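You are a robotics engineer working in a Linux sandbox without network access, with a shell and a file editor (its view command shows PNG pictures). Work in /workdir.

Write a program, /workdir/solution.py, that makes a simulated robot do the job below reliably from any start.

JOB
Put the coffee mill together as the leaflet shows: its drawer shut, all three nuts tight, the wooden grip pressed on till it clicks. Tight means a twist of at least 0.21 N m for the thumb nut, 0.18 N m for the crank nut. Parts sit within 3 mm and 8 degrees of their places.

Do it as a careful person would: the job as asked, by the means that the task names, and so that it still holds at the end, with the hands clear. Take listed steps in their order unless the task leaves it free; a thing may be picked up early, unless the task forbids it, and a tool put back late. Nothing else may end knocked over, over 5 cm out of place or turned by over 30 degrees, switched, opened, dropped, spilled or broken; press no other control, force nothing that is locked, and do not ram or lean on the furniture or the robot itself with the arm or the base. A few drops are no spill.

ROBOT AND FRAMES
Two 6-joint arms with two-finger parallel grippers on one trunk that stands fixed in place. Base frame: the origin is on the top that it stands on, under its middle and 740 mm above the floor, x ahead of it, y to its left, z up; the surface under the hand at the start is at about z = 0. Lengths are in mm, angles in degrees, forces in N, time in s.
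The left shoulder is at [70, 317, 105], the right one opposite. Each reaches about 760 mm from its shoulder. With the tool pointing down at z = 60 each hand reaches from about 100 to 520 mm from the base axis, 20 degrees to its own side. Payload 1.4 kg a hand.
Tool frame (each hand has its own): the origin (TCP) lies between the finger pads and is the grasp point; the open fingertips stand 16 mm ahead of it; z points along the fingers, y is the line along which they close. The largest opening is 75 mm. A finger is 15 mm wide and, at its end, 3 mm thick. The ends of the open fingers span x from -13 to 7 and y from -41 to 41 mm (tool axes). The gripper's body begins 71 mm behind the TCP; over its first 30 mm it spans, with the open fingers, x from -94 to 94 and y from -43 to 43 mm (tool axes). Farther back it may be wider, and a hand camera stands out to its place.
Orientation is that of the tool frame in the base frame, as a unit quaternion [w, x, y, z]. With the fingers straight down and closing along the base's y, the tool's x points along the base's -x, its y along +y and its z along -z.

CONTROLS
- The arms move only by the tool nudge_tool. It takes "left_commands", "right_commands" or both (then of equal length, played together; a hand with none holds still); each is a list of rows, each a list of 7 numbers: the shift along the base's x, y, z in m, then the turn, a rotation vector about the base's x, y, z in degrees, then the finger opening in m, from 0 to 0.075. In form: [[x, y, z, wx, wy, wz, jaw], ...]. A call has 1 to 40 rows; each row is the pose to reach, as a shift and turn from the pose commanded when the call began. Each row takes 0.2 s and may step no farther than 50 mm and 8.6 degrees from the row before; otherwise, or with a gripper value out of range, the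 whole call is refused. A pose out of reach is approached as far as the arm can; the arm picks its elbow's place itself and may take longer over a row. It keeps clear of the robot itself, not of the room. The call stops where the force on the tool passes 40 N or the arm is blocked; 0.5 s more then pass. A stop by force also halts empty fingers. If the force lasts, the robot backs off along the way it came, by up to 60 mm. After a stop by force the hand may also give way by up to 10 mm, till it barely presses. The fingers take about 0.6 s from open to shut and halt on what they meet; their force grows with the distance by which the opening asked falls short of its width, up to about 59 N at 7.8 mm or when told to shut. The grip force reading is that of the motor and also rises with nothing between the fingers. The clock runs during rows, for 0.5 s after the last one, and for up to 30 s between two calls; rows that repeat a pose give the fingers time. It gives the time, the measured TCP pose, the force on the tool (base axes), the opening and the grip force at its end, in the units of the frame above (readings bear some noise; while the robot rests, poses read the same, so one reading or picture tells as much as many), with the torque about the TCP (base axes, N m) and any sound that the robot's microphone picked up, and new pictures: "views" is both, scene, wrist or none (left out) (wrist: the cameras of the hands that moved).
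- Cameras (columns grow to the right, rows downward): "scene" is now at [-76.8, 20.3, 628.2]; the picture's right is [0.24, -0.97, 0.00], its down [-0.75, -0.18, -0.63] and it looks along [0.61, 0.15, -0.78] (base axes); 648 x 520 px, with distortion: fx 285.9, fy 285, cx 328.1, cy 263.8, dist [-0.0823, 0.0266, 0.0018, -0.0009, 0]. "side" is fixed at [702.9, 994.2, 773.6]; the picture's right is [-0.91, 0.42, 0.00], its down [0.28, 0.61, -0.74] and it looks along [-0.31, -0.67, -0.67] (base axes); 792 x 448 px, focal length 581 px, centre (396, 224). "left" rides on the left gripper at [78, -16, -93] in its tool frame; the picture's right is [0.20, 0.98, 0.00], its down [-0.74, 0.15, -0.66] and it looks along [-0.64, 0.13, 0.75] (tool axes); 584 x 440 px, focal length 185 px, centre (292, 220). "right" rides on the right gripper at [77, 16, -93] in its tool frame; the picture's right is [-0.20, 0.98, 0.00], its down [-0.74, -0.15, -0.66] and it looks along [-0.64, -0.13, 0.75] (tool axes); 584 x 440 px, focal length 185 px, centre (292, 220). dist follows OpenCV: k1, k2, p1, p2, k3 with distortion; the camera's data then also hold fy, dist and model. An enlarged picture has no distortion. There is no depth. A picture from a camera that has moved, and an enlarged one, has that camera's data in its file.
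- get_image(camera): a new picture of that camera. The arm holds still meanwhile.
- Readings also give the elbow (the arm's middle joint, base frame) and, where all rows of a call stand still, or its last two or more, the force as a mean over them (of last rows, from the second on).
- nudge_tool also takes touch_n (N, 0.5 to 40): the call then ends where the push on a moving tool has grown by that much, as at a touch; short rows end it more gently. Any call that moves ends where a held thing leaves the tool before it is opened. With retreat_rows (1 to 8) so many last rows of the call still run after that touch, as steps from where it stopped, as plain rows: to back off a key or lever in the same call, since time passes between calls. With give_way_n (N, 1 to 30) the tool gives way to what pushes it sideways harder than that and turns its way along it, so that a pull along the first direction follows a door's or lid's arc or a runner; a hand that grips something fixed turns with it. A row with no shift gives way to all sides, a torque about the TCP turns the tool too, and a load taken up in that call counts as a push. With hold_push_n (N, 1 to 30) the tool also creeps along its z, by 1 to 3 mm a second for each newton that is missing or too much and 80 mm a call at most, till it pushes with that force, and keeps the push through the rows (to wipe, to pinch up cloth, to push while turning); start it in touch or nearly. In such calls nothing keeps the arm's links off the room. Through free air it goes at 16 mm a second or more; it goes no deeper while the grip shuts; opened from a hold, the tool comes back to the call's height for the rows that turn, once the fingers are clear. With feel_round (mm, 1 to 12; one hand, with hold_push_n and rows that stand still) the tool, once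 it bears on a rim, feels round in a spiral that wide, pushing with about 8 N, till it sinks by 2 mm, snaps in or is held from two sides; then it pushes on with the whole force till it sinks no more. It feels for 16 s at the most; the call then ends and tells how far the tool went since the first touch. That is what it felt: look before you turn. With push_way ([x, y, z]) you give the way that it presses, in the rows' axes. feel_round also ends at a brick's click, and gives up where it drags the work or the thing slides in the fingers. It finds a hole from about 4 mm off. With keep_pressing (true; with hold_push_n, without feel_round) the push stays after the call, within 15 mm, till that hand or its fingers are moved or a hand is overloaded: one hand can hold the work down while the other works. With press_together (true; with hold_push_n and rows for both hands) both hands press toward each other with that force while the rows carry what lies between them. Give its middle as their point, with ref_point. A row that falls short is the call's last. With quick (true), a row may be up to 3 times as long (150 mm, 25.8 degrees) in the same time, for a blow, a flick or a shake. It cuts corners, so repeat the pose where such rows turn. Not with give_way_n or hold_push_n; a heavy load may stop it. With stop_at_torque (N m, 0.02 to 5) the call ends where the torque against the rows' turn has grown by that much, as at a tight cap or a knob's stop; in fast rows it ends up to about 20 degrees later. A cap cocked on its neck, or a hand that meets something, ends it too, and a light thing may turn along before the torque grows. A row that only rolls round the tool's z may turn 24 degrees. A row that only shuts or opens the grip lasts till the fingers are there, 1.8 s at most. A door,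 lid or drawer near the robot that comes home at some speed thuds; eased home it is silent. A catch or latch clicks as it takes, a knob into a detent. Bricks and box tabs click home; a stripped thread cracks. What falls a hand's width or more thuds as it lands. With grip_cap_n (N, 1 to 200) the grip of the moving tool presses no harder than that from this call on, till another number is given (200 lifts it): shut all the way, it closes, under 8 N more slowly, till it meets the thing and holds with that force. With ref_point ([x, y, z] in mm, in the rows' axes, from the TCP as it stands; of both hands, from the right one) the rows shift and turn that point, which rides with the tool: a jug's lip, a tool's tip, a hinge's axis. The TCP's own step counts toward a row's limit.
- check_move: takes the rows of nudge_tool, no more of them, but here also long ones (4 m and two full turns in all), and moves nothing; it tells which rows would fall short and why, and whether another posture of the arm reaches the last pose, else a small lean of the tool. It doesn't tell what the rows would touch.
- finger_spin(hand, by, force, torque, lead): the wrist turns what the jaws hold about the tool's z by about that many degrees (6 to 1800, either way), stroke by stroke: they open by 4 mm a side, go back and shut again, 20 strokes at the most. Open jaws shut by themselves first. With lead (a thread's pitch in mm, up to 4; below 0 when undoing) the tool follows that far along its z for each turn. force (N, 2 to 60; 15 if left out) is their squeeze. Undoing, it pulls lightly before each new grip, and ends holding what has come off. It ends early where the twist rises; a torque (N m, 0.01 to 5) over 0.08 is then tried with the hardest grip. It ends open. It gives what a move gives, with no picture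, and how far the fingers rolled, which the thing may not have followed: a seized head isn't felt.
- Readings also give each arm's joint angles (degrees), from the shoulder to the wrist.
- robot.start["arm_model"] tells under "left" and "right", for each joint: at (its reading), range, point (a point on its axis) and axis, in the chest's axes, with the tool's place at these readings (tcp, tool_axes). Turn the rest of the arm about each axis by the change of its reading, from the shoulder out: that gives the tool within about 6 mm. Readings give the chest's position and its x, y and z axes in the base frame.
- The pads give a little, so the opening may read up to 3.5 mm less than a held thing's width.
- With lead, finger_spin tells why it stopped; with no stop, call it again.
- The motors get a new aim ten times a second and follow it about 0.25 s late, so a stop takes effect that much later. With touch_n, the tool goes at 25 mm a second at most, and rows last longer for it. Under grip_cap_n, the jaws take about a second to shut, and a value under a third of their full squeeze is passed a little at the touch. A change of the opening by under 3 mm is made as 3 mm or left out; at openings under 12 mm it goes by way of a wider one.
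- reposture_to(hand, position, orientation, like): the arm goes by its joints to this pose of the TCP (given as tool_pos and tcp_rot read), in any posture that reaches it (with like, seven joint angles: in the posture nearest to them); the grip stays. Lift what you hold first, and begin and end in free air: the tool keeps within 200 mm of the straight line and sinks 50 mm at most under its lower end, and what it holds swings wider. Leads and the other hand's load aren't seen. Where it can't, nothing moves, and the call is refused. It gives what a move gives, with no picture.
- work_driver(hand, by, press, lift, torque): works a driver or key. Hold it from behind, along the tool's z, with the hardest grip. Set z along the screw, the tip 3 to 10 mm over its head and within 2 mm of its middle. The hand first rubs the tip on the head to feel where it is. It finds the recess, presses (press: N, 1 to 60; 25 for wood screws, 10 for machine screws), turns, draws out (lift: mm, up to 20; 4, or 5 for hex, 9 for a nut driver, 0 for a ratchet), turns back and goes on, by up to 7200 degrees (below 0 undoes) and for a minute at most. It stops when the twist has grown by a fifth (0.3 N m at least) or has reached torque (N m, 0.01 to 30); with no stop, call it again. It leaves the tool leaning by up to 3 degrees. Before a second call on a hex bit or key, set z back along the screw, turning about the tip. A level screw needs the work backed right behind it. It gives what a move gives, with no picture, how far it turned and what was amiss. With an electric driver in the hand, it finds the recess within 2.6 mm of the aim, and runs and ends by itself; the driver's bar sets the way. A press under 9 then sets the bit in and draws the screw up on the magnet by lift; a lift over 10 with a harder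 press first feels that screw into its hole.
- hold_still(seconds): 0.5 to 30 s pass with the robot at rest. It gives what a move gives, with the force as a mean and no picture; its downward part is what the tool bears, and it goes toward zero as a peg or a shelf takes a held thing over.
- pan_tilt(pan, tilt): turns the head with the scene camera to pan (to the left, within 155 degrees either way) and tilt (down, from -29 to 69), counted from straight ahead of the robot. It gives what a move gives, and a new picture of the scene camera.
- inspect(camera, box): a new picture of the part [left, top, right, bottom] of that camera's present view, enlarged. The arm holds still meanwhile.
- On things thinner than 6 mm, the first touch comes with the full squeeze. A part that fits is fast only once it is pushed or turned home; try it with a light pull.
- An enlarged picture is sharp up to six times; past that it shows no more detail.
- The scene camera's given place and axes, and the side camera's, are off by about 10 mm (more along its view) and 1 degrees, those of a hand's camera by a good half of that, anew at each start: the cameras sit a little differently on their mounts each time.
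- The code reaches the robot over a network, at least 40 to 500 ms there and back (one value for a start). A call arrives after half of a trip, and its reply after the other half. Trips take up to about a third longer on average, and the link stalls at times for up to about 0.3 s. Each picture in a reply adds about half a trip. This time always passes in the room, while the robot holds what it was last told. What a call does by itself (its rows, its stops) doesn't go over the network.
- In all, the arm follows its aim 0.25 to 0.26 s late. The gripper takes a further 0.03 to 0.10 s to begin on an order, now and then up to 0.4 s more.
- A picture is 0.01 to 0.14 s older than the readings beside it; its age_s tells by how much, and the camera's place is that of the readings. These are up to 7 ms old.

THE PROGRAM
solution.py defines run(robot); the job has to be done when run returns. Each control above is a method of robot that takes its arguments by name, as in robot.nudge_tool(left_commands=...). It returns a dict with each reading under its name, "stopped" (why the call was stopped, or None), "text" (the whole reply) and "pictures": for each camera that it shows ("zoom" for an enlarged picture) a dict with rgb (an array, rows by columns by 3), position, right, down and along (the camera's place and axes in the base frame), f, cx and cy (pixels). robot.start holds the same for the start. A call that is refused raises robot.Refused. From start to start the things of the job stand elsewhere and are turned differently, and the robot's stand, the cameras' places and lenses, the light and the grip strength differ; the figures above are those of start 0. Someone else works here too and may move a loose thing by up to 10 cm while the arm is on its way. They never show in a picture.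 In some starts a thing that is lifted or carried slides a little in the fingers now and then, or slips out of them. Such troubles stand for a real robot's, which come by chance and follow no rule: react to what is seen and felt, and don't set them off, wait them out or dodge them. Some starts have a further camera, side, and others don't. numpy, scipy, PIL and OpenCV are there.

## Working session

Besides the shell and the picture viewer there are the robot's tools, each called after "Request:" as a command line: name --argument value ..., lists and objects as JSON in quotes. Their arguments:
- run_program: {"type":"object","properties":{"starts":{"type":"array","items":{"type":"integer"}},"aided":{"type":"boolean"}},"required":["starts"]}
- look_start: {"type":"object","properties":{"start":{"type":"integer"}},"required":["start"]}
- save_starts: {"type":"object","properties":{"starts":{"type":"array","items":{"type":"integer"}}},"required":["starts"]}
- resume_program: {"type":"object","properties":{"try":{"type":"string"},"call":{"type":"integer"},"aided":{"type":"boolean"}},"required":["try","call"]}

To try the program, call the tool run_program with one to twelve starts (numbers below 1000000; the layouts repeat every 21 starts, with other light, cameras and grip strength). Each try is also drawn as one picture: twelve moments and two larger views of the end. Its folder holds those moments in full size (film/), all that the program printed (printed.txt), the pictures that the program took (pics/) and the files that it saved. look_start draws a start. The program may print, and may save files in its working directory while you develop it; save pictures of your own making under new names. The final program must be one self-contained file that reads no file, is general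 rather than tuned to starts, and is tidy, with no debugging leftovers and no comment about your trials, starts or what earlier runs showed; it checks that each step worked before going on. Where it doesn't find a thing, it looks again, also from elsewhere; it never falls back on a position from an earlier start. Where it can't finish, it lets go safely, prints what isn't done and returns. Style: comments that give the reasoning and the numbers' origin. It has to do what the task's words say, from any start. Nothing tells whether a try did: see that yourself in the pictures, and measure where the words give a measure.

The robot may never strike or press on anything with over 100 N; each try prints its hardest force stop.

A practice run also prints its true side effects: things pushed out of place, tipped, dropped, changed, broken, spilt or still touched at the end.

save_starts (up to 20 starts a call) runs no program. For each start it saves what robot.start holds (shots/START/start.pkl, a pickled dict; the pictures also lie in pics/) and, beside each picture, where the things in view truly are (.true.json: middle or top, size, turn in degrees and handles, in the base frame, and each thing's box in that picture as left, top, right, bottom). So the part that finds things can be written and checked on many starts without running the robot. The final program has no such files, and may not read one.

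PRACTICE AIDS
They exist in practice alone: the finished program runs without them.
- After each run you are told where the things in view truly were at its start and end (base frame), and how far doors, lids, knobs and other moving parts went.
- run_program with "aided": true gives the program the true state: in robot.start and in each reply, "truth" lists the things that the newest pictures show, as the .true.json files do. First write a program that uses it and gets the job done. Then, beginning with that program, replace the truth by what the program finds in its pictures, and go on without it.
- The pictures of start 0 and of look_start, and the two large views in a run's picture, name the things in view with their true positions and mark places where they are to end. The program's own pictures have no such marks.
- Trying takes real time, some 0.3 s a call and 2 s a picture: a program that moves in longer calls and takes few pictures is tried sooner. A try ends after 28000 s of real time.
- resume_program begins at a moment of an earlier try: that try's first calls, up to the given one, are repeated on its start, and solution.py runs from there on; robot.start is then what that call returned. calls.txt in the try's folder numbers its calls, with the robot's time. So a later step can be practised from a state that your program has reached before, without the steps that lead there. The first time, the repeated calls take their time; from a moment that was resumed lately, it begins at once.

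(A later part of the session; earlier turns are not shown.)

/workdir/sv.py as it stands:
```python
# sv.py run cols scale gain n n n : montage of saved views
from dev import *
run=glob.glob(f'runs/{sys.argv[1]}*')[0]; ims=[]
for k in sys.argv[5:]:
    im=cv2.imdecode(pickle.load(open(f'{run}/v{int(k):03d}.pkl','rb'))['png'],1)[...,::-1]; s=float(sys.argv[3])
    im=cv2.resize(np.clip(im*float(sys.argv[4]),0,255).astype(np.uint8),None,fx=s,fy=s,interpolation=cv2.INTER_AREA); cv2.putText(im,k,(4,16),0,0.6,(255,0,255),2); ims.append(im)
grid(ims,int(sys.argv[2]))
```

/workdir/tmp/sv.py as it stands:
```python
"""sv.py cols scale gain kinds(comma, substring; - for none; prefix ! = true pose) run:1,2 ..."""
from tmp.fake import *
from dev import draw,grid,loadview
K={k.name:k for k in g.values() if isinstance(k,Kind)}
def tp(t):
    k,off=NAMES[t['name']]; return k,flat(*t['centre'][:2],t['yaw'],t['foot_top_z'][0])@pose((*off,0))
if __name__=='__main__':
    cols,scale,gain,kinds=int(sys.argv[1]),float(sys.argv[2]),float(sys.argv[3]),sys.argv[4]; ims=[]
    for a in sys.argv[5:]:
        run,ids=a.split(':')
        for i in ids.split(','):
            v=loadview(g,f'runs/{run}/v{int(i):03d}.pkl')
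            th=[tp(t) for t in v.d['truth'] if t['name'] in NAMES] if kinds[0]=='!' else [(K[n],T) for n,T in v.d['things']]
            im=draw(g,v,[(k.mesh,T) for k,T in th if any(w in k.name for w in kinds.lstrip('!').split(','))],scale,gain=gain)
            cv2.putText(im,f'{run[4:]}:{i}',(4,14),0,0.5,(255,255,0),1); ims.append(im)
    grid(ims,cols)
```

View /workdir/tmp/a.png

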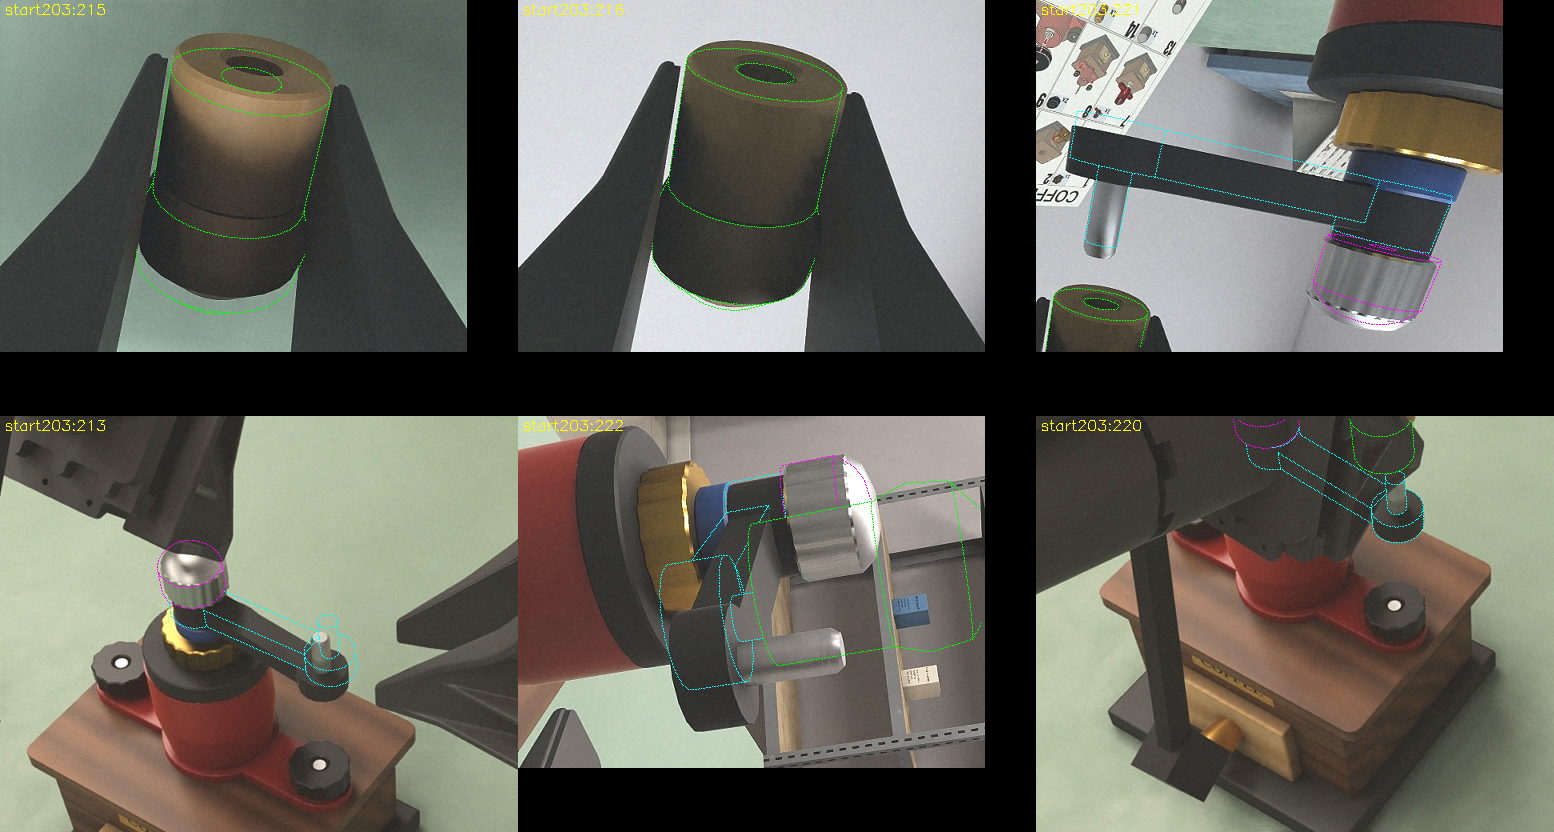

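```bash
cd /workdir; ./lg 056_start216 "STEP 10" | cut -c1-150 | head -150
```

```text
STEP 10 put the hopper on #487 733s cpu 37 real 1060
 > take_thing #489 733s cpu 37 hopper way(right lean 54 w57 score 16 extra blk [])
 sight_loose v123 #491 hopper right => fit(0.80 n448 s1.3 [-1. 4.6 0.9 0. 0.1 -0.6]) 
 sight_held v124 #495 right => fit(0.67 n390 s1.3 [ 0.1 0.6 0.7 -0.8 -0.6 0.2]) 
 !! #496 750s nudge_tool stopped in row 11 (right hand): the held thing left the tool; the commanded pose is now the measured one ["right joints allow
 TROUBLE #496 750s stopped in row 11 (right hand): the held thing left the tool; the commanded pose is now the measured one ['fit', 'put_on', 'travel'
 FOUND hopper [ 707.8 -132.9 29.1] 75 v129
 > find_all #505 764s cpu 40 
 > confirm #506 764s cpu 40 hopper
 > rake #506 764s cpu 45 hopper way(right lean 132 w0 score -38 extra blk [])
 sight_loose v131 #508 hopper right => fit(0.53 n186 s2.4 [ 1.9 2.6 1. 10.9 -2.4 2. ]) 
 sight_loose v132 #513 hopper right => fit(0.49 n231 s3.2 [ 3.5 19. 2.1 3.2 -1.4 11.1]) 
 > rake #513 786s cpu 52 hopper way(right lean 137 w0 score -35 extra blk [])
 sight_loose v133 #515 hopper right => fit(0.45 n286 s1.4 [-2.3 4.7 0.6 -0.1 -0.1 -0.5]) 
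 sight_loose v134 #522 hopper right => fit(0.54 n286 s2.1 [ 10.7 10.5 1.1 0.1 -0.3 -15.4]) 
 > rake #522 809s cpu 60 hopper way(right lean 135 w0 score -30 extra blk [])
 sight_loose v135 #524 hopper right => fit(0.48 n286 s1.6 [-5.9 -0.8 0.8 0.1 -0.5 0. ]) 
 sight_loose v136 #532 hopper right => fit(0.50 n298 s4.0 [ 1. 0.2 5.2 -15.2 4.7 5.3]) 
 > rake #532 832s cpu 67 hopper way(right lean 150 w0 score -26 extra blk [])
 sight_loose v137 #535 hopper right => fit(0.53 n281 s2.7 [-15.2 -0.7 1.2 -10.8 2.4 -1. ]) 
 sight_loose v138 #541 hopper right => fit(0.49 n277 s2.6 [ 7.2 -1.6 6.4 -17.3 4.4 -6. ]) 
 > rake #541 859s cpu 74 hopper way(right lean 150 w0 score -43 extra blk [])
 sight_loose v139 #543 hopper right => fit(0.50 n143 s3.6 [-36.3 -7.6 1.6 0.4 -0.3 6.6]) 
 TROUBLE #543 866s the hopper has been moved ['fit', 'put_on', 'fetch', 'shift', 'w', 'rake', 'approach']
 > rake #548 871s cpu 79 hopper way(right lean 149 w0 score -28 extra blk [])
 sight_loose v143 #550 hopper right => fit(0.57 n95 s2.2 [-1.1 3.3 1.6 0.4 -0.6 -0.1]) 
 sight_loose v144 #556 hopper right => fit(0.46 n290 s2.3 [ 8.6 -11.3 2.2 0.1 -0.3 -16.7]) 
 > rake #556 890s cpu 86 hopper way(right lean 125 w0 score -31 extra blk [])
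 sight_loose v145 #558 hopper right => fit(0.53 n426 s1.3 [-6.4 -1.5 1.2 -0.2 -0. -0.2]) 
 sight_loose v146 #564 hopper right => fit(0.53 n475 s2.4 [ -4.3 -20.2 1.7 -0.1 -0.2 0.2]) 
 > rake #564 911s cpu 93 hopper way(right lean 125 w0 score -31 extra blk [])
 sight_loose v147 #566 hopper right => fit(0.53 n245 s1.0 [-6.5 -0.2 0.9 -0.2 0. -0.2]) 
 sight_loose v148 #572 hopper right => fit(0.53 n272 s2.6 [ -4.1 -21.5 1.9 -0.1 -0.2 8.2]) 
 > rake #572 934s cpu 101 hopper way(right lean 125 w0 score -31 extra blk [])
 sight_loose v149 #574 hopper right => fit(0.57 n238 s1.2 [-8.2 0.3 1. -0.2 0. 0. ]) 
 sight_loose v150 #582 hopper right => fit(0.55 n476 s2.5 [ -3.6 -22. 1.7 -0.1 -0.2 -0.7]) 
 > rake #582 956s cpu 108 hopper way(right lean 124 w0 score -31 extra blk [])
 sight_loose v151 #584 hopper right => fit(0.55 n245 s1.1 [-7.3 -0.3 1.1 -0.2 0. -0.1]) 
 sight_loose v152 #589 hopper right => fit(0.54 n477 s2.7 [ -3.3 -22.3 2. -0.1 -0.2 7.8]) 
 > rake #589 976s cpu 116 hopper way(right lean 124 w0 score -31 extra blk [])
 sight_loose v153 #591 hopper right => fit(0.55 n428 s1.2 [-8.2 -0.5 0.8 -0.2 -0. -0.1]) 
 sight_loose v154 #596 hopper right => fit(0.54 n475 s2.5 [ -3.7 -21.3 1.7 -0.2 -0.1 8.1]) 
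 > rake #596 1000s cpu 124 hopper way(right lean 124 w0 score -31 extra blk [])
 sight_loose v155 #598 hopper right => fit(0.54 n424 s1.1 [-7.1 -0.1 1.1 -0.2 0. 0. ]) 
 sight_loose v156 #603 hopper right => fit(0.54 n476 s2.5 [ -3.3 -22.6 1.4 -0.1 -0.1 -0.1]) 
 > rake #603 1021s cpu 132 hopper way(right lean 124 w0 score -30 extra blk [])
 sight_loose v157 #605 hopper right => fit(0.55 n238 s1.0 [-6.4 0.7 0.9 -0.2 0. 0.2]) 
 sight_loose v158 #611 hopper right => fit(0.54 n479 s2.6 [ -3.4 -22.2 1.6 -0.2 -0.2 8. ]) 
 > rake #611 1044s cpu 141 hopper way(right lean 124 w0 score -31 extra blk [])
 sight_loose v159 #613 hopper right => fit(0.54 n429 s1.1 [-6.7 -0.2 1.1 -0.2 -0. -0.2]) 
 sight_loose v160 #621 hopper right => fit(0.54 n272 s2.6 [ -3.5 -22.5 1.9 -0.1 -0.1 0.1]) 
 > rake #621 1071s cpu 149 hopper way(right lean 124 w0 score -31 extra blk [])
 sight_loose v161 #623 hopper right => fit(0.58 n235 s1.2 [-7.6 0.7 1. -0.2 -0. 0. ]) 
 sight_loose v162 #631 hopper right => fit(0.54 n475 s2.4 [ -3.4 -22.4 1.3 -0.2 -0.1 -0.3]) 
 > rake #631 1096s cpu 157 hopper way(right lean 124 w0 score -31 extra blk [])
 sight_loose v163 #633 hopper right => fit(0.55 n424 s1.2 [-5.9 0.1 1. -0.2 -0. 8. ]) 
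 sight_loose v164 #640 hopper right => fit(0.54 n475 s2.8 [ -3.4 -22.1 2.7 -0.1 -0.2 -0. ]) 
 > rake #640 1123s cpu 165 hopper way(right lean 124 w0 score -32 extra blk [])
 sight_loose v165 #642 hopper right => fit(0.59 n234 s1.7 [-10.8 -0.1 1.6 -0.2 -0. 0.1]) 
 sight_loose v166 #648 hopper right => fit(0.55 n272 s2.5 [ -3.4 -23.3 1.1 -0.1 -0.1 -8.2]) 
 > rake #648 1145s cpu 173 hopper way(right lean 124 w0 score -30 extra blk [])
 sight_loose v167 #650 hopper right => fit(0.53 n245 s0.9 [-4. -0.6 1.1 -0.2 0.1 -0.2]) 
 sight_loose v168 #657 hopper right => fit(0.54 n274 s2.4 [ -4.3 -20.4 1.7 -0.1 -0.1 -7.8]) 
 > rake #657 1168s cpu 181 hopper way(right lean 124 w0 score -30 extra blk [])
 sight_loose v169 #659 hopper right => fit(0.57 n240 s1.0 [-7. 0.2 1. -0.2 0. 0. ]) 
 sight_loose v170 #665 hopper right => fit(0.54 n274 s2.5 [ -3.4 -22. 1.7 -0.1 -0.2 -0.2]) 
 TROUBLE #665 1193s the hopper couldn't be brought to hand ['fit', 'put_on', 'fetch']
 > rake #670 1198s cpu 189 hopper way(right lean 123 w0 score -38 extra blk [])
 sight_loose v174 #672 hopper right => fit(0.56 n420 s1.1 [-6.7 -2.8 1. -0.1 -0. -0.1]) 
 sight_loose v175 #678 hopper right => fit(0.54 n478 s2.3 [ -4.4 -18.9 1.9 -0.2 -0.2 0.1]) 
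 > rake #678 1220s cpu 197 hopper way(right lean 123 w0 score -37 extra blk [])
 sight_loose v176 #680 hopper right => fit(0.54 n430 s1.2 [-8.1 -0.9 1.3 -0.2 0. -0.1]) 
 sight_loose v177 #686 hopper right => fit(0.55 n273 s2.6 [ -3.9 -22. 1.8 -0.1 -0.2 8. ]) 
 > rake #686 1240s cpu 205 hopper way(right lean 123 w0 score -37 extra blk [])
 sight_loose v178 #688 hopper right => fit(0.58 n237 s1.1 [-7. -0.6 1. -0.2 0. 0. ]) 
 sight_loose v179 #694 hopper right => fit(0.54 n477 s2.6 [ -3.8 -21.8 1.8 -0.1 -0.1 -8.1]) 
 > rake #694 1262s cpu 213 hopper way(right lean 123 w0 score -38 extra blk [])
 sight_loose v180 #696 hopper right => fit(0.58 n240 s1.2 [-8.3 0.2 1.1 -0.2 -0. 0.1]) 
 sight_loose v181 #701 hopper right => fit(0.53 n475 s2.5 [ -2.7 -22. 1.9 -0.1 -0.2 -0.1]) 
 > rake #701 1281s cpu 220 hopper way(right lean 123 w0 score -38 extra blk [])
 sight_loose v182 #703 hopper right => fit(0.54 n241 s1.2 [-8.2 -0.6 1. -0.3 0. 0. ]) 
 sight_loose v183 #708 hopper right => fit(0.53 n477 s2.6 [ -3.1 -22.4 1.7 -0.1 -0.1 7.9]) 
 > rake #708 1300s cpu 228 hopper way(right lean 123 w0 score -38 extra blk [])
 sight_loose v184 #710 hopper right => fit(0.57 n412 s1.1 [-7.7 0.1 0.9 -0.2 -0. 0.1]) 
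 sight_loose v185 #715 hopper right => fit(0.54 n476 s2.6 [ -3.1 -22. 1.7 -0.2 -0.1 7.9]) 
 > rake #715 1318s cpu 236 hopper way(right lean 123 w0 score -38 extra blk [])
 sight_loose v186 #717 hopper right => fit(0.56 n237 s1.2 [-7.6 0.4 1.2 -0.2 -0. 0.2]) 
 sight_loose v187 #724 hopper right => fit(0.55 n475 s2.5 [ -3.3 -22.5 1.6 -0.1 -0.1 -0.1]) 
 > rake #724 1339s cpu 243 hopper way(right lean 123 w0 score -37 extra blk [])
 sight_loose v188 #726 hopper right => fit(0.55 n243 s1.0 [-6.2 -2.6 0.9 -0.2 -0. -0.1]) 
 sight_loose v189 #734 hopper right => fit(0.54 n474 s2.3 [ -4. -20. 1.8 -0.1 -0.1 0.1]) 
 > rake #734 1363s cpu 251 hopper way(right lean 123 w0 score -38 extra blk [])
 sight_loose v190 #736 hopper right => fit(0.57 n417 s1.1 [-7.4 0. 1. -0.2 -0. 0.2]) 
 sight_loose v191 #742 hopper right => fit(0.54 n475 s2.5 [ -3.4 -21.5 1.9 -0.2 -0.2 -0.2]) 
 > rake #742 1382s cpu 259 hopper way(right lean 123 w0 score -38 extra blk [])
 sight_loose v192 #744 hopper right => fit(0.55 n243 s1.1 [-7.7 -1.9 1. -0.2 0. -0.1]) 
 sight_loose v193 #751 hopper right => fit(0.54 n477 s2.4 [ -4.1 -20.7 1.7 -0.1 -0.1 0.1]) 
 > rake #751 1404s cpu 266 hopper way(right lean 123 w0 score -37 extra blk [])
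 sight_loose v194 #753 hopper right => fit(0.57 n237 s1.1 [-6.9 -0.2 0.9 -0.2 -0. 0. ]) 
 sight_loose v195 #759 hopper right => fit(0.54 n476 s2.6 [ -3.6 -21.9 1.8 -0.2 -0.2 8. ]) 
 > rake #759 1428s cpu 274 hopper way(right lean 123 w0 score -37 extra blk [])
 sight_loose v196 #761 hopper right => fit(0.56 n241 s1.1 [-7.8 -0.9 1. -0.2 0. 0.1]) 
 sight_loose v197 #767 hopper right => fit(0.54 n476 s2.6 [ -3. -22.3 1.9 -0.1 -0.2 -8.2]) 
 > rake #767 1447s cpu 281 hopper way(right lean 139 w0 score -38 extra blk [])
 sight_loose v198 #769 hopper right => fit(0.67 n132 s1.6 [-8.3 0.2 1.6 0.4 -0.3 8.3]) 
 sight_loose v199 #774 hopper right => fit(0.47 n283 s2.5 [ -1.4 -18. 1.8 -4.7 2.9 -15.5]) 
 > rake #774 1466s cpu 288 hopper way(right lean 117 w0 score -36 extra blk [])
 sight_loose v200 #776 hopper right => fit(0.62 n217 s3.3 [-3. 0.8 1. -4.1 4.3 0.3]) 
 sight_loose v201 #782 hopper right => fit(0.57 n276 s2.8 [ -3.3 -22.6 1.5 -4.4 3.8 -8. ]) 
 TROUBLE #782 1487s the hopper couldn't be brought to hand ['fit', 'put_on', 'fetch']
 > rake #787 1491s cpu 296 hopper way(right lean 117 w0 score -39 extra blk [])
 sight_loose v205 #789 hopper right => fit(0.48 n435 s2.1 [-2.7 0.6 1. -4.2 3.9 -0.3]) 
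 sight_loose v206 #796 hopper right => fit(0.52 n264 s2.6 [ -3.3 -21.9 1.7 -4.3 3.6 0.2]) 
 > rake #796 1515s cpu 303 hopper way(right lean 117 w0 score -39 extra blk [])
 sight_loose v207 #798 hopper right => fit(0.47 n240 s1.9 [-7.1 0.3 0.8 -4.7 4.2 7.9]) 
 sight_loose v208 #803 hopper right => fit(0.54 n265 s2.6 [ -3.3 -22.2 1.7 -4.4 3.5 -8. ]) 
 > rake #803 1538s cpu 311 hopper way(right lean 117 w0 score -39 extra blk [])
 sight_loose v209 #805 hopper right => fit(0.54 n241 s1.9 [-7. 0. 1.8 -3.9 4.3 -0.1]) 
 sight_loose v210 #811 hopper right => fit(0.53 n461 s2.7 [ -3.9 -21.6 2.1 -4.5 3.5 -7.8]) 
 > rake #811 1563s cpu 319 hopper way(right lean 117 w0 score -44 extra blk [])
 sight_loose v211 #813 hopper right => fit(0.65 n202 s3.5 [-8.9 -0.6 0.8 -4.2 4.4 0.3]) 
 sight_loose v212 #819 hopper right => fit(0.56 n276 s2.8 [ -3.4 -22.1 1.6 -4.3 3.7 -8. ]) 
 > rake #819 1587s cpu 329 hopper way(right lean 117 w0 score -39 extra blk [])
 sight_loose v213 #821 hopper right => fit(0.50 n242 s2.2 [-2.8 0.8 1.7 -4.2 3.9 -0.2]) 
 sight_loose v214 #829 hopper right => fit(0.52 n462 s2.7 [ -3.5 -22. 2.3 -4.5 3.5 -7.9]) 
 > rake #829 1617s cpu 339 hopper way(right lean 117 w0 score -44 extra blk [])
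 sight_loose v215 #831 hopper right => fit(0.64 n217 s3.4 [-9.4 -0.1 0.8 -4. 4.3 0.3]) 
 sight_loose v216 #837 hopper right => fit(0.57 n276 s2.7 [ -3.4 -22.1 1.4 -4.3 3.7 -8. ]) 
 > rake #837 1642s cpu 348 hopper way(right lean 117 w0 score -39 extra blk [])
 sight_loose v217 #839 hopper right => fit(0.47 n249 s1.4 [-3.3 0.5 0.9 -4.6 3.9 -0. ]) 
 sight_loose v218 #847 hopper right => fit(0.54 n264 s2.6 [ -2.9 -22. 1.6 -4.5 3.6 -8.1]) 
 > rake #847 1672s cpu 358 hopper way(right lean 117 w0 score -39 extra blk [])
 sight_loose v219 #849 hopper right => fit(0.52 n239 s2.1 [-6.8 -0.3 0.8 -4.3 4. -0.2]) 
 sight_loose v220 #857 hopper right => fit(0.53 n462 s2.6 [ -3.3 -22.2 1.5 -4.5 3.5 -7.8]) 
 > rake #857 1696s cpu 368 hopper way(right lean 117 w0 score -39 extra blk [])
 sight_loose v221 #859 hopper right => fit(0.48 n240 s2.0 [-6.5 0.4 1.2 -4.4 4. 8. ]) 
 sight_loose v222 #865 hopper right => fit(0.53 n265 s2.7 [ -3.1 -22.6 1.9 -4.3 3.6 0.1]) 
 > rake #865 1723s cpu 379 hopper way(right lean 117 w0 score -39 extra blk [])
 sight_loose v223 #867 hopper right => fit(0.48 n237 s2.1 [-9. 0.5 1.3 -4.5 4. 7.9]) 
 sight_loose v224 #875 hopper right => fit(0.53 n263 s2.6 [ -3.5 -22.1 1.5 -4.5 3.6 -8. ]) 
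 > rake #875 1750s cpu 389 hopper way(right lean 117 w0 score -39 extra blk [])
 sight_loose v225 #877 hopper right => fit(0.47 n242 s1.7 [-5.8 0.5 1.5 -4.5 3.8 8. ]) 
 sight_loose v226 #883 hopper right => fit(0.54 n460 s2.7 [ -3.6 -22.4 1.8 -4.5 3.6 -7.9]) 
 > rake #883 1776s cpu 399 hopper way(right lean 117 w0 score -39 extra blk [])
 sight_loose v227 #885 hopper right => fit(0.49 n236 s1.7 [-7.1 0.3 0.7 -4.5 3.9 7.9]) 
 sight_loose v228 #891 hopper right => fit(0.53 n462 s2.6 [ -3.8 -22. 1.7 -4.4 3.5 -7.8]) 
 > rake #891 1803s cpu 410 hopper way(right lean 117 w0 score -39 extra blk [])
 sight_loose v229 #893 hopper right => fit(0.46 n243 s1.5 [-6.8 -0.1 0.5 -4.6 3.9 7.8]) 
 sight_loose v230 #899 hopper right => fit(0.54 n462 s2.7 [ -4.2 -21.9 2. -4.4 3.6 -7.9]) 
 > rake #899 1828s cpu 420 hopper way(right lean 117 w0 score -39 extra blk [])
```

```bash
cd /workdir; cat src/k_plan.py
```

```text
# --------------------------------------------------------------------------------------
# Planning: which arm, which grasp, from which side; and what has to make way first.
# --------------------------------------------------------------------------------------

class Way:
    """One way to do something. `goal` is the pose of the thing to which the grasp applies;
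    `balls` is the room that the arm needs, and `blockers` are the loose things in it. The tool's
    pose at the work is `tool`; the `tight` poses lie so near the robot that they may be barred,
    and if the way is `cramped` they likely are."""

    def __init__(self, side, grasp, goal, score, balls, blockers, tool=None, tight=(), leeway=30.0):
        self.side, self.grasp, self.goal, self.tool, self.tight = side, grasp, goal, tool, list(tight)
        self.score, self.balls, self.blockers, self.leeway, self.cramped = score, balls, blockers, leeway, leeway < 3
        self.extra = self.helper = self.turn = None


def ranked(ways):
    return sorted(filter(None, ways), key=lambda way: -way.score)


def best(ways):
    return next(iter(ranked(ways)), None)


class Judge:
    """Rates runs of tool poses. Fixed things rule a run out; loose ones only cost, since they can be moved.
    `mill` stands for the case and its parts, when the question is about another place or stage."""

    def __init__(self, bench, skip=(), mill=None):
        things = [thing for thing in bench.things if thing not in skip and not thing.holder]
        fixed = [thing.blocks() for thing in things if not thing.loose and (mill is None or thing.seat is None and thing.kind is not CASE)]
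        self.rooms = {side: Room(side, bench.bearings, fixed + (mill or []), None, bench.surroundings()) for side in SIDES}
        loose = [(thing, block) for thing in things if thing.loose for block in thing.blocks()]
        self.shunned = bench.shunned
        self.owners, self.blocks = [thing for thing, _ in loose], np.reshape([block for _, block in loose], (-1, 9))

    def in_the_way(self, balls):
        """The loose things within 5 mm of these balls, and the clearance of the rest."""
        near = np.nonzero(blocks_near(self.blocks, balls))[0]
        gaps = gaps_to(self.blocks[near], balls).min(0)
        return list(dict.fromkeys(self.owners[k] for k in near[gaps < 5])), gaps[gaps >= 5].min(initial=99)

    def rate(self, side, grasp, goal, poses, gap=None, load=None, margin=2):
        """The way through these poses, or None. A load counts at the first of them."""
        joints = []
        for T in poses:
            q = solve_arm(side, T)
            if q is None or (q < JOINT_LOW + 1).any() or (q > JOINT_HIGH - 1).any():
                return None
            joints.append(q)
        cost = grasp.cost + sum(cost for name, P, cost in self.shunned if name == side and any(
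            norm(P[:3, 3] - T[:3, 3]) < 25 and apart(P, T)[1] < 10 for T in poses))
        if cost == math.inf:
            return None
        room, swept, clear = self.rooms[side], [], 12.0
        for q in joints:
            swept.append(room.balls(q, grasp.opening if gap is None else gap, None if swept else load))
            gaps = room.gaps(q, swept[-1])
            # The fingers have to come close; only the rest of the arm earns by its clearance.
            clear = min(clear, gaps[:FINGERS.start].min(), gaps[FINGERS.stop:].min())
            if clear < margin or gaps[FINGERS].min() < -0.5:
                return None
        crowding, leeway = [room.crowding(balls) for balls in swept], min(map(room.leeway, joints, swept))
        swept, joints = np.vstack(swept), np.array(joints)
        blockers, rest = self.in_the_way(swept)
        spare = min((joints - JOINT_LOW).min(), (JOINT_HIGH - joints).min(), 20)
        cost += 0.15 * max(crowding) + 1.5 * max(10 - leeway, 0) + 20 * len(blockers)
        score = min(clear, rest) + 0.4 * spare - 0.03 * np.abs(joints[0, 4:]).sum() - cost
        return Way(side, grasp, goal, score, swept, blockers, poses[0], itertools.compress(poses, crowding), leeway)

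    def picks(self, kind, T, side, grasp):
        """The ways to take a thing at T with this arm and grasp, best first."""
        if norm(T[:2, 3] - ARM_FOOT[side][:2]) > 860:
            return []
        ways = []
        for turn in likes(kind, T):
            tool = T @ turn @ grasp.tool
            poses = [tool, backed_off(tool, 40)] + [shifted(tool, 40 * Z)] * (kind is SPINDLE)
            ways.append(self.rate(side, grasp, T @ turn, poses))
        return ranked(ways)

    def holds(self, kind, T, grasps):
        """The best way for each arm and each of these grasps."""
        return ranked(way for side in SIDES for grasp in grasps for way in self.picks(kind, T, side, grasp)[:1])


def moving_grasps(thing):
    """The grasps with which a thing can be put elsewhere."""
    return righting_grasps(thing.kind, thing.kind.stance(thing.T)) if thing.toppled else GRASPS[thing.kind] + SHIFTS.get(thing.kind, [])


def longest_arc(ways):
    """The longest unbroken run among ways that go once round, 10 degrees apart; 120 degrees are enough."""
    runs = [list(itertools.takewhile(bool, (ways + ways)[k:k + 13])) for k in range(len(ways))]
    return max(runs, key=lambda run: (len(run), sum(way.score for way in run)))


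class Planner(Survey):
    def fitting_ways(self, kind, C, seats=None, crank=0.0):
        """For each arm and grasp, the best way to put a part on."""
        fitting, judge = FITTINGS[kind], Judge(self, mill=mill_blocks(C, kind, crank))
        seats = seats or [seat_of(kind, crank) @ turn for turn in likes(kind)]
        heights = [fitting.hover - fitting.seat, fitting.gates[-1] - fitting.seat, fitting.release - fitting.seat]
        return ranked(best(judge.rate(side, grasp, seat, [shifted(C @ seat @ grasp.tool, h * Z) for h in heights], grasp.width + 10) for seat in seats)
                      for side in SIDES for grasp in GRASPS[kind])

    def facings(self, kind, C, side, grasp, judge, stud=0.0):
        """The ways to hold a nut, from all sides in the order in which it is turned."""
        fitting = FITTINGS[kind]
        seats = [seat_of(kind, stud=stud) @ flat(0, 0, -turn) for turn in range(0, 360, 10)]
        return [judge.rate(side, grasp, seat, [shifted(C @ seat @ grasp.tool, h * Z) for h in (0, fitting.release - fitting.seat + 4)], grasp.width + 10)
                for seat in seats]

    def stroke_way(self, kind, C, judge, arc):
        """The way to put a nut on in the middle of an arc and to turn it through that; `extra` is its span."""
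        if len(arc) < 5:
            return None
        span, grasp, fitting = 10 * (len(arc) - 1), arc[0].grasp, FITTINGS[kind]
        goal = arc[0].goal @ flat(0, 0, -span / 2)
        way = judge.rate(arc[0].side, grasp, goal, [shifted(C @ goal @ grasp.tool, (fitting.hover - fitting.seat) * Z)], grasp.width + 10)
        if way:
            way.extra, way.score = span, np.mean([each.score for each in arc]) + span / 6
            way.tool, way.tight = arc[len(arc) // 2].tool, way.tight + arc[0].tight + arc[-1].tight
            way.balls = np.vstack([way.balls] + [each.balls for each in arc[::2]])
            way.blockers = judge.in_the_way(way.balls)[0]
        return way

    def thumb_nut_ways(self, C, stud):
        judge = Judge(self, mill=mill_blocks(C, THUMB_NUT))
        return ranked(self.stroke_way(THUMB_NUT, C, judge, longest_arc(self.facings(THUMB_NUT, C, side, grasp, judge, stud)))
                      for side in SIDES for grasp in GRASPS[THUMB_NUT])

    def crank_grasp_ways(self, C, crank, grasps, before):
        """Ways to come at the crank's pin or grip along the fingers."""
        judge, P = Judge(self, mill=mill_blocks(C, before, crank)), C @ seat_of(CRANK, crank)
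        return ranked(judge.rate(side, grasp, P, [P @ grasp.tool, P @ grasp.tool @ pose((0, 0, -40))], max(grasp.opening, 34))
                      for side in SIDES for grasp in grasps)

    def crank_nut_ways(self, C, crank):
        """The spindle would turn along, so the other hand has to hold the crank's pin: that is each way's `helper`."""
        judge, helpers, ways = Judge(self, mill=mill_blocks(C, CRANK_NUT, crank)), self.crank_grasp_ways(C, crank, PIN_GRASPS, CRANK_NUT), []
        for side, grasp in itertools.product(SIDES, GRASPS[CRANK_NUT][4:]):
            around = self.facings(CRANK_NUT, C, side, grasp, judge)
            arcs = [(longest_arc([way if way and least_gap(thinned(way.balls), thinned(helper.balls)) > 22 else None for way in around]), helper)
                    for helper in helpers if helper.side != side and any(around)]
            for arc, helper in sorted(arcs, key=lambda pair: -3 * len(pair[0]) - pair[1].score)[:2]:
                way = self.stroke_way(CRANK_NUT, C, judge, arc)
                if way:
                    way.helper, way.score = helper, way.score + helper.score / 2
                    ways.append(way)
        return ranked(ways)

    def grip_ways(self, C, crank):
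        """The ways to put the grip on its pin; none unless it can be squeezed home there as well."""
        return self.crank_grasp_ways(C, crank, SQUEEZES, None) and self.fitting_ways(GRIP, C, crank=crank)

    def drawer_ways(self, C):
        """The drawer is set on the plinth and pushed in till `extra` mm are left and the fingers near the case."""
        judge, ways = Judge(self, [self.the(DRAWER)], mill_blocks(C, DRAWER)), []
        for side, grasp in itertools.product(SIDES, GRASPS[DRAWER]):
            load = balls_of(DRAWER)
            load[:, :3] = apply(inv(grasp.tool), load[:, :3])
            for left in (34, 48, 60, 72):
                start, end = (C @ DRAWER_SEAT @ pose((0, -out, 0)) @ grasp.tool for out in (104, left))
                way = judge.rate(side, grasp, DRAWER_SEAT, [shifted(start, 4 * Z), shifted(start, 30 * Z), end, backed_off(end, 35)], grasp.width + 10, load)
                if way:
                    way.extra, way.score = left, way.score - left / 12
                    ways.append(way)
                    break
        return ranked(ways)

    def shutting_ways(self, C, left):
        built = self.the(BURR).seat is not None
        judge = Judge(self, [self.the(DRAWER)], None if built else mill_blocks(C, DRAWER))
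        ends = [C @ DRAWER_SEAT @ pose((0, -out, 0)) for out in (left + 6, 0)]
        return ranked(judge.rate(side, grasp, DRAWER_SEAT, [T for end in ends for T in (end @ grasp.tool, backed_off(end @ grasp.tool, 35))])
                      for side in SIDES for grasp in DRAWER_SHUTS)

    def suits_drawer(self, C):
        return bool(self.shutting_ways(C, 72) and self.drawer_ways(C))

    def crank_span(self, C, crank):
        """By how much a stroke could turn the crank nut with the crank pointing that way; 0 unless the grip can follow."""
        return max((way.extra for way in self.grip_ways(C, crank) and self.crank_nut_ways(C, crank)), default=0)

    def suits_mill(self, C, span, cranks):
        """Whether every later step could be done with the case at C, the nuts turned by `span`
        degrees a stroke, and the crank pointing one of these ways."""
        spindle = self.the(SPINDLE)
        judge = Judge(self, [spindle])
        return (all(any(way.extra >= span for way in self.thumb_nut_ways(C, stud)) for stud in (-STUD_OUT, STUD_OUT))
                and any(self.crank_span(C, crank) >= span for crank in cranks)
                and any(judge.picks(SPINDLE, spindle.T, way.side, way.grasp) for way in self.fitting_ways(SPINDLE, C))
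                and all(self.fitting_ways(kind, C) for kind in (BURR, WASHER, HOPPER, LOCK_RING)))

    def case_move(self, suits):
        """The least troublesome slide of the case to a place that suits, or None."""
        C, judge = self.bearings.case(), Judge(self, mill=[])
        # Its outline with the drawer's knob, as balls that stand 12 mm out for the slide's wandering.
        rim = np.array([(x, y, 22) for x in np.linspace(-68, 68, 8) for y in np.linspace(-75, 54, 8) if abs(x) > 60 or not -70 < y < 50])
        fixed = np.vstack([judge.rooms["left"].solids, judge.rooms["left"].column, *self.surroundings()])
        options = []
        for dx, dy, turn in itertools.product(range(-210, 211, 35), range(-280, 281, 35), range(-150, 151, 25)):
            goal = flat(C[0, 3] + dx, C[1, 3] + dy, yaw_of(C) + turn)
            near, far = sorted(norm(goal[:2, 3] - foot[:2]) for foot in ARM_FOOT.values())
            if 230 < near < 440 and far < 740 and (dx or dy or turn):
                steps = [between(C, goal, share) for share in np.linspace(0, 1, 2 + int(math.hypot(dx, dy) / 30 + abs(turn) / 15))]
                balls = np.c_[np.vstack([apply(T, rim) for T in steps[1:]]), np.full(len(rim) * (len(steps) - 1), 22.0)]
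                if gaps_to(fixed, balls).min() > 0 and self.on_table(balls[:, :3]).min() > 30:
                    # A stud behind the hopper is hard to get at, so they should stand side by side as the arm sees them.
                    askew = abs(unit(min((goal[:3, 3] - foot for foot in ARM_FOOT.values()), key=norm)) @ goal[:3, 0])
                    # The farther hand has to reach the crank, which is hard if that points outward.
                    outward = max(abs(goal[1, 3]) - 100, 0) * (goal[1, 3] * goal[1, 0] > 0)
                    cost = (math.hypot(dx, dy) / 12 + abs(turn) / 8 + abs(near - 340) / 8 + 12 * askew + outward / 4
                            + 8 * len(judge.in_the_way(balls)[0]))
                    options.append((cost, steps, balls))
        refused = []
        for _, steps, balls in sorted(options, key=lambda option: option[0]):
            goal = steps[-1]
            if any(distance < 40 and angle < 20 for distance, angle in (apart(goal, T) for T in refused)):
                continue
            way = best(judge.rate(side, grasp, goal, [T @ grasp.tool for T in steps] + [shifted(T @ grasp.tool, 35 * Z) for T in (C, goal)])
                       for side in SIDES for grasp in CASE_GRASPS)
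            if way and suits(goal):
                way.balls = np.vstack([way.balls, balls])
                way.blockers = judge.in_the_way(way.balls)[0]
                return way
            refused += [goal] * bool(way)
            if len(refused) > 30:
                break
        return None

    def spots(self, thing, keep_out, sides):
        """Free places on the table, the handiest for these arms first."""
        radius = max(thing.kind.radius, thing.kind.height / 2 + 4)
        cells = np.array([(x, y, 10, radius) for x in range(-60, 700, 25) for y in range(-800, 801, 25)], float)
        cells = cells[self.on_table(cells) > radius + 35]
        blocks = [other.blocks() for other in self.things if other is not thing and not other.holder]
        blocks += [placed_blocks(POLE, np.eye(4)), *self.surroundings()] + [placed_blocks(FOOT, flat(*foot[:2])) for foot in ARM_FOOT.values()]
        free = gaps_to(np.vstack(blocks), cells).min(1)
        if keep_out is not None:
            low = keep_out[keep_out[:, 2] - keep_out[:, 3] < thing.kind.height + 15]
            gaps = np.linalg.norm(cells[:, None, :2] - low[:, :2], axis=2) - low[:, 3]
            free = np.minimum(free, gaps.min(1, initial=999) - radius + 8)
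        reaches = np.array([np.linalg.norm(cells[:, :2] - ARM_FOOT[side][:2], axis=1) for side in sides])
        cost = (np.maximum(np.abs(reaches - 370) - 70, 0).sum(0) + 0.15 * np.linalg.norm(cells[:, :2] - thing.middle[:2], axis=1) - 2 * np.minimum(free, 60)
                + 2 * np.maximum(170 - np.linalg.norm(cells[:, :2] - self.the(CASE).middle[:2], axis=1), 0))
        taken = []
        for k in np.argsort(cost):
            if free[k] > 20 and reaches.max(0)[k] < 660 and all(norm(cells[k, :2] - before) > 45 for before in taken):
                taken.append(cells[k, :2])
                yield cells[k, :2]

    def put_aside_way(self, thing, holds, wanted=(), keep_out=None, chance=0):
        """How to put a thing down so that one of the wanted ways can take it from there. `holds` are the ways
        in which it can be picked up now; `chance` is the points left to the dice. Gives the hold and the put, or None."""
        kind, judge, found = thing.kind, Judge(self, [thing]), []
        puts = {hold: set_down(kind, hold.grasp) for hold in holds}

        def worth(T, sides):
            """Of the best way to go on from where it comes to rest; if that is on its side, it has to be righted next."""
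            number = kind.stance(T)
            takes = [(way.side, way.grasp, way.score) for way in wanted] if number == 0 else [
                (side, grasp, 0) for side in sides for grasp in righting_grasps(kind, number) if kind.tips(grasp.put)[0] < kind.tips(T)[0] - 20]
            return max((pick.score + score for side, grasp, score in takes for pick in judge.picks(kind, T, side, grasp)[:1]
                        if not pick.blockers), default=None)

        for sides in dict.fromkeys(frozenset([hold.side] + [way.side for way in wanted[:1]]) for hold in holds):
            feasible = 0
            for spot in itertools.islice(self.spots(thing, keep_out, sides), 40):
                onward, count = {}, len(found)
                for hold, yaw in itertools.product([hold for hold in holds if hold.side in sides], ROUND):
                    T = flat(*spot, yaw) @ puts[hold]
                    put = judge.rate(hold.side, hold.grasp, T, [T @ hold.grasp.tool, backed_off(T @ hold.grasp.tool, 40)])
                    if put and not put.blockers:
                        T = landing(kind, T)
                        key = kind.stance(T), round(heading(T[:3, 2])) if on_its_side(T) else round(yaw_of(T)) % (kind.period or 1)
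                        if key not in onward:
                            onward[key] = worth(T, sides) if wanted else 0
                        if onward[key] is not None:
                            found.append((hold.score + put.score + onward[key] - feasible + DICE.uniform(0, chance), hold, put))
                feasible += len(found) > count
                if feasible == 4:
                    break
        return max(found, key=lambda option: option[0])[1:] if found else None

    def rake_way(self, thing):
        """With the hand rolled over, the camera no longer limits the lean and the arm reaches some 40 mm
        farther. A corner of the shut fingers then drops into a hole and draws the thing in by `extra`."""
        judge, ways = Judge(self, [thing]), []
        for side, (hole, radius), roll, lean, short in itertools.product(SIDES, HOOKS.get(thing.kind, ()), (-55, 55, -65, 65, -80, 80), range(40, 73), (0, 1.5, 3)):
            hole = apply(thing.T, hole)
            if norm(hole - ARM_FOOT[side]) < 600:
                continue
            outward = unit((hole - ARM_FOOT[side]) * (1, 1, 0))
            R = tool_rot(heading(outward), lean) @ rz(roll)
            corner = min(TIP_CORNERS @ R.T, key=lambda point: point[2])
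            tool = pose(hole + (max(9 - radius, -radius / 3) - short) * outward - 0.4 * radius * Z - corner, R)
            lane = np.array([(*(thing.middle - share * outward)[:2], 10, thing.kind.radius) for share in (15, 30)])
            way = judge.rate(side, Grasp(0, inv(thing.T) @ tool, lean / 2 + 4 * short + 3 * (abs(roll) < 60), 0), thing.T, [tool, backed_off(tool, 30), shifted(tool, -35 * outward)], margin=0)
            if way:
                way.extra, way.balls = -35 * outward, np.vstack([way.balls, lane])
                way.blockers = judge.in_the_way(way.balls)[0]
                ways.append(way)
        return best(ways)

    def lanes(self, thing, judge):
        """The straight slides that get a thing away from the robot, the leaflet or the case, best first.
        Each is given with its worth, which is mostly how well the thing can be picked up at its end."""
        fixed, lanes = np.vstack([judge.rooms["left"].solids, judge.rooms["left"].column]), []
        for direction, length in itertools.product(map(along, range(0, 360, 20)), (40, 70)):
            lane = np.array([(*(thing.middle + share * direction)[:2], 14, thing.kind.radius) for share in np.linspace(0, length, 8)])
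            rooms = gaps_to(fixed, lane).min(1)
            if rooms[-1] > rooms[0] + 6 and rooms.min() > rooms[0] - 2 and self.on_table(lane[-1]) > 40:
                hold = best(judge.holds(thing.kind, shifted(thing.T, length * direction), moving_grasps(thing)))
                worth = (hold.score if hold else -40) + (rooms[-1] - rooms[0] - length) / 6 - length / 15 - 20 * len(judge.in_the_way(lane[1:])[0])
                lanes.append((worth, length * direction, lane[1:]))
        return sorted(lanes, key=lambda lane: -lane[0])

    def slide_ways(self, thing):
        """A thing that lies too near something to be gripped is slid out by `extra` with the shut fingers.
        They hook into its hole, or push at its foot so that it doesn't tip; the hand may stand any way."""
        judge, own, hand, ways = Judge(self, [thing]), thing.blocks(), hand_balls(0, vec(78, 0, -93)), []

        def hooks(R, direction):
            """A corner has to get 1.4 mm into the hole, and its face that pulls must be steep or it rides up."""
            points = TIP_EDGES @ R.T
            lowest = points[points[:, 2].argmin()]
            inside = points[points[:, 2] < lowest[2] + 1.4] - lowest
            middle = vec(*(inside.min(0) + inside.max(0))[:2] / 2, 0)
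            if thing.toppled or cdist(inside[:, :2], [middle[:2]]).max() > 4.2 or (inside @ direction).max() > 1.6:
                return []
            aside = middle - (middle @ direction) * direction
            return [pose(apply(thing.T, hole) + (radius - 2.5) * direction - aside - 3 * Z - lowest, R) for hole, radius in HOOKS.get(thing.kind, ())]

        def pushes(R, direction):
            """The hand comes down just behind the thing, and what meets it first has to be low enough."""
            placed = np.c_[(hand[:, :3] - FINGER_TIP) @ R.T, hand[:, 3]]
            tip = vec(*thing.middle[:2], 3 + R[2] @ FINGER_TIP - (TIP_CORNERS @ R[2]).min())
            placed = placed[placed[:, 2] - placed[:, 3] + tip[2] < own[:, 8].max() + 3]
            for back in range(round(thing.kind.radius / 2), round(thing.kind.radius) + 20, 2):
                balls = placed + (*(tip - back * direction), 0)
                gaps = gaps_to(own, balls).min(1)
                if gaps.min() > 3:
                    low = min(balls[gaps.argmin(), 2], own[:, 8].max()) < max(1.1 * thing.kind.radius, 11)
                    ahead = gaps_to(own, balls + (*5 * direction, 0)).min() < gaps.min() - 4
                    return [pose(tip - back * direction - R @ FINGER_TIP, R)] if low and ahead else []
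            return []

        def swings_clear(room, tool, end):
            """Near the arm's own column, the wrist swings some three times as far as the fingers go."""
            joints = (solve_arm(room.side, between(tool, end, share)) for share in np.linspace(0, 1, 7)[1:-1])
            return all(q is not None and room.gaps(q, room.balls(q, 0))[1:].min() > 0 for q in joints)

        for rank, (worth, slide, lane) in enumerate(self.lanes(thing, judge)):
            if rank >= 3 and not all(way.cramped for way in ways):
                break
            for facing, lean, roll in itertools.product(range(0, 360, 20), (12, 25, 35, 48, 62), range(0, 360, 30)):
                R = tool_rot(facing, lean) @ rz(roll)
                for side, tool in itertools.product(SIDES, hooks(R, unit(slide)) + pushes(R, unit(slide))):
                    end = shifted(tool, slide + 4 * unit(slide))
                    tipping = 12 * (apply(tool, FINGER_TIP)[2] > 1.4 * thing.kind.radius)
                    way = judge.rate(side, Grasp(0, inv(thing.T) @ tool, tipping, 0), thing.T, [tool, backed_off(tool, 30), end, backed_off(end, 30)])
                    if way and swings_clear(judge.rooms[side], tool, end):
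                        way.extra, way.balls, way.score = end[:3, 3] - tool[:3, 3], np.vstack([way.balls, lane]), way.score + worth - 15 * way.cramped
                        way.blockers = judge.in_the_way(way.balls)[0]
                        ways.append(way)
        return ranked(ways)

    def swing_way(self, crank, turn, grasps, before):
        """The hold that takes the crank farthest through a turn; `extra` is the tool's poses on the way."""
        C, ways = self.bearings.case(), []
        marks = np.linspace(0, turn, math.ceil(abs(turn) / 12) + 1)[1:]
        judges = [Judge(self, mill=mill_blocks(C, before, crank + mark)) for mark in marks]
        for start, share in itertools.product(self.crank_grasp_ways(C, crank, grasps, before)[:40], (0, 0.7)):
            way = Way(start.side, start.grasp, start.goal, start.score, start.balls, [], start.tool, start.tight)
            way.extra = []
            for mark, judge in zip(marks, judges):
                # The pin turns between the pads, so the hand needn't turn all the way with the crank.
                P = C @ seat_of(CRANK, crank + mark)
                tool = turned(P @ start.grasp.tool, (share - 1) * mark * Z, apply(P, (CRANK_THROW, 0, 0)))
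                step = judge.rate(start.side, start.grasp, P, [tool, tool @ pose((0, 0, -30))], 40)
                if not step or step.blockers:
                    break
                way.extra.append(tool)
                way.tight += step.tight[:1]
                way.score, way.balls, way.turn = way.score + 10, np.vstack([way.balls, step.balls]), mark
            ways += [way] * bool(way.extra)
        return best(ways)
```

```bash
cd /workdir; ./py tmp/sv.py 4 0.62 1.3 hopper 056_start216:129,131,132,134,136,138,139,144,145,146,199,200; grep -n -E '^#(49[3-9]|50[0-4]|56[5-9]|57[0-2]) ' runs/056_start216/replies.txt | cut -c1-330; ./lg 056_start216 "rake #899" | grep -v "sight_loose\|> rake" | cut -c1-150 | head -40
```

```text
493:#493 743.0 [1072] nudge_tool [2] ["right joints allow a turn about the tool's z of: [90.0, -140.0]"] ('right', [655.0, -116.4, 29.3], [3.9, 2.3, 1.4], 57.0, 59.9, [21.4, 52.3, 0.0, 62.3, 18.2, 111.5, 21.3])
494:#494 745.0 [1074] nudge_tool [6] ["right joints allow a turn about the tool's z of: [90.0, -140.0]"] ('right', [641.0, -116.2, 51.3], [2.4, 0.1, -3.1], 57.0, 59.9, [21.9, 49.0, 0.0, 62.4, 23.3, 111.6, 21.5])
495:#495 745.0 [1075] inspect ['right', 4] [] None
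496:#496 750.0 [1084] nudge_tool [18] ["right joints allow a turn about the tool's z of: [140.0, -100.0]", 'stopped in row 11 (right hand): the held thing left the tool; the commanded pose is now the measured one'] ('right', [564.5, -131.3, 184.4], [1.0, 0.5, -0.3], 0.0, 43.6, [5.5, 25.2, 0.0, 82.8, 16.1, 39.3, -18.8])
497:#497 751.0 [1085] nudge_tool [1] ["left joints allow a turn about the tool's z of: [140.0, -130.0]"] ('left', [242.4, 259.1, 266.0], [0.0, 0.8, 0.8], 45.2, 0.0, [9.5, -38.3, 0.0, 103.3, 71.5, 87.3, 3.2])
498:#498 751.9 [1086] nudge_tool [1] ["right joints allow a turn about the tool's z of: [140.0, -100.0]"] ('right', [564.5, -131.3, 184.4], [1.5, -0.2, 0.5], 0.0, 43.9, [5.5, 25.2, 0.0, 82.8, 16.1, 39.3, -18.8])
499:#499 757.6 [1090] hold_still [5] [] None
500:#500 757.6 [1092] inspect ['scene', 4] [] None
501:#501 757.6 [1094] inspect ['scene', 4] [] None
502:#502 757.6 [1095] inspect ['scene', 4] [] None
503:#503 757.6 [1096] inspect ['scene', 4] [] None
504:#504 757.6 [1098] inspect ['scene', 4] [] None
565:#565 921.5 [1312] nudge_tool [22] ["right joints allow a turn about the tool's z of: [60.0, -180.0]"] ('right', [724.0, -126.7, 36.2], [-5.6, -1.1, 0.0], 0.0, 44.7, [8.9, 61.1, 0.0, 56.1, 3.4, 79.2, 58.0])
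566:#566 921.5 [1313] inspect ['right', 4] [] None
567:#567 926.2 [1320] nudge_tool [6] ["right joints allow a turn about the tool's z of: [50.0, -180.0]"] ('right', [725.7, -126.6, 16.4], [-4.6, -0.7, 1.1], 0.0, 43.7, [9.1, 63.6, 0.0, 55.2, 2.9, 79.9, 58.3])
568:#568 927.3 [1321] nudge_tool [2] ["right joints allow a turn about the tool's z of: [50.0, -180.0]"] ('right', [726.1, -125.9, 15.9], [1.8, -0.3, 1.2], 0.0, 43.6, [9.1, 63.5, 0.0, 56.0, 1.6, 79.9, 58.9])
569:#569 929.1 [1322] nudge_tool [5] ["right joints allow a turn about the tool's z of: [50.0, -180.0]"] ('right', [726.4, -126.2, 9.4], [-0.5, 0.2, 1.6], 0.0, 43.8, [9.1, 64.1, 0.0, 56.3, 0.6, 79.9, 58.9])
570:#570 932.0 [1325] nudge_tool [11] ["right joints allow a turn about the tool's z of: [50.0, -180.0]"] ('right', [735.3, -83.2, 8.7], [-6.2, -1.9, 0.9], 0.0, 43.8, [13.1, 70.1, 0.0, 44.8, 5.6, 83.2, 60.8])
571:#571 933.8 [1326] nudge_tool [5] ["right joints allow a turn about the tool's z of: [50.0, -180.0]"] ('right', [727.1, -86.0, 34.5], [5.7, 1.1, -1.5], 0.0, 44.1, [13.0, 64.9, 0.0, 49.1, 6.6, 83.1, 60.8])
572:#572 933.8 [1327] inspect ['right', 4] [] None
 TROUBLE #907 1853s the hopper couldn't be brought to hand ['fit', 'put_on', 'fetch']
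 TROUBLE #1035 2228s the hopper couldn't be brought to hand ['fit', 'put_on', 'fetch']
 > forget #1100 2410s cpu 633 hopper
 TROUBLE #1100 2410s the hopper was lost from sight ['fit', 'put_on', 'fetch', 'shift', 'w', 'rake', 'look_after']
 > find_all #1108 2422s cpu 634 
 FOUND hopper [766.1 -14.5 29.1] 53 v287
 > confirm #1110 2422s cpu 634 hopper
 > forget #1161 2564s cpu 684 hopper
 TROUBLE #1161 2564s the hopper was lost from sight ['fit', 'put_on', 'fetch', 'shift', 'w', 'rake', 'look_after']
 > find_all #1169 2578s cpu 686 
 FOUND hopper [766.1 -14. 29.1] 50 v306
 > confirm #1171 2578s cpu 687 hopper
 > forget #1203 2674s cpu 726 hopper
 TROUBLE #1203 2674s the hopper was lost from sight ['fit', 'put_on', 'fetch', 'shift', 'w', 'rake', 'look_after']
 FOUND hopper [765.7 -13.8 29.1] 48 v319
 > find_all #1211 2688s cpu 727 
 > confirm #1212 2688s cpu 727 hopper
 > forget #1230 2735s cpu 744 hopper
 TROUBLE #1230 2735s the hopper was lost from sight ['fit', 'put_on', 'fetch', 'shift', 'w', 'rake', 'look_after']
FAILED #1230 2735s the hopper was lost from sight
FINISHED #1237 2749s rss 201 cpu 744 real 3648
```

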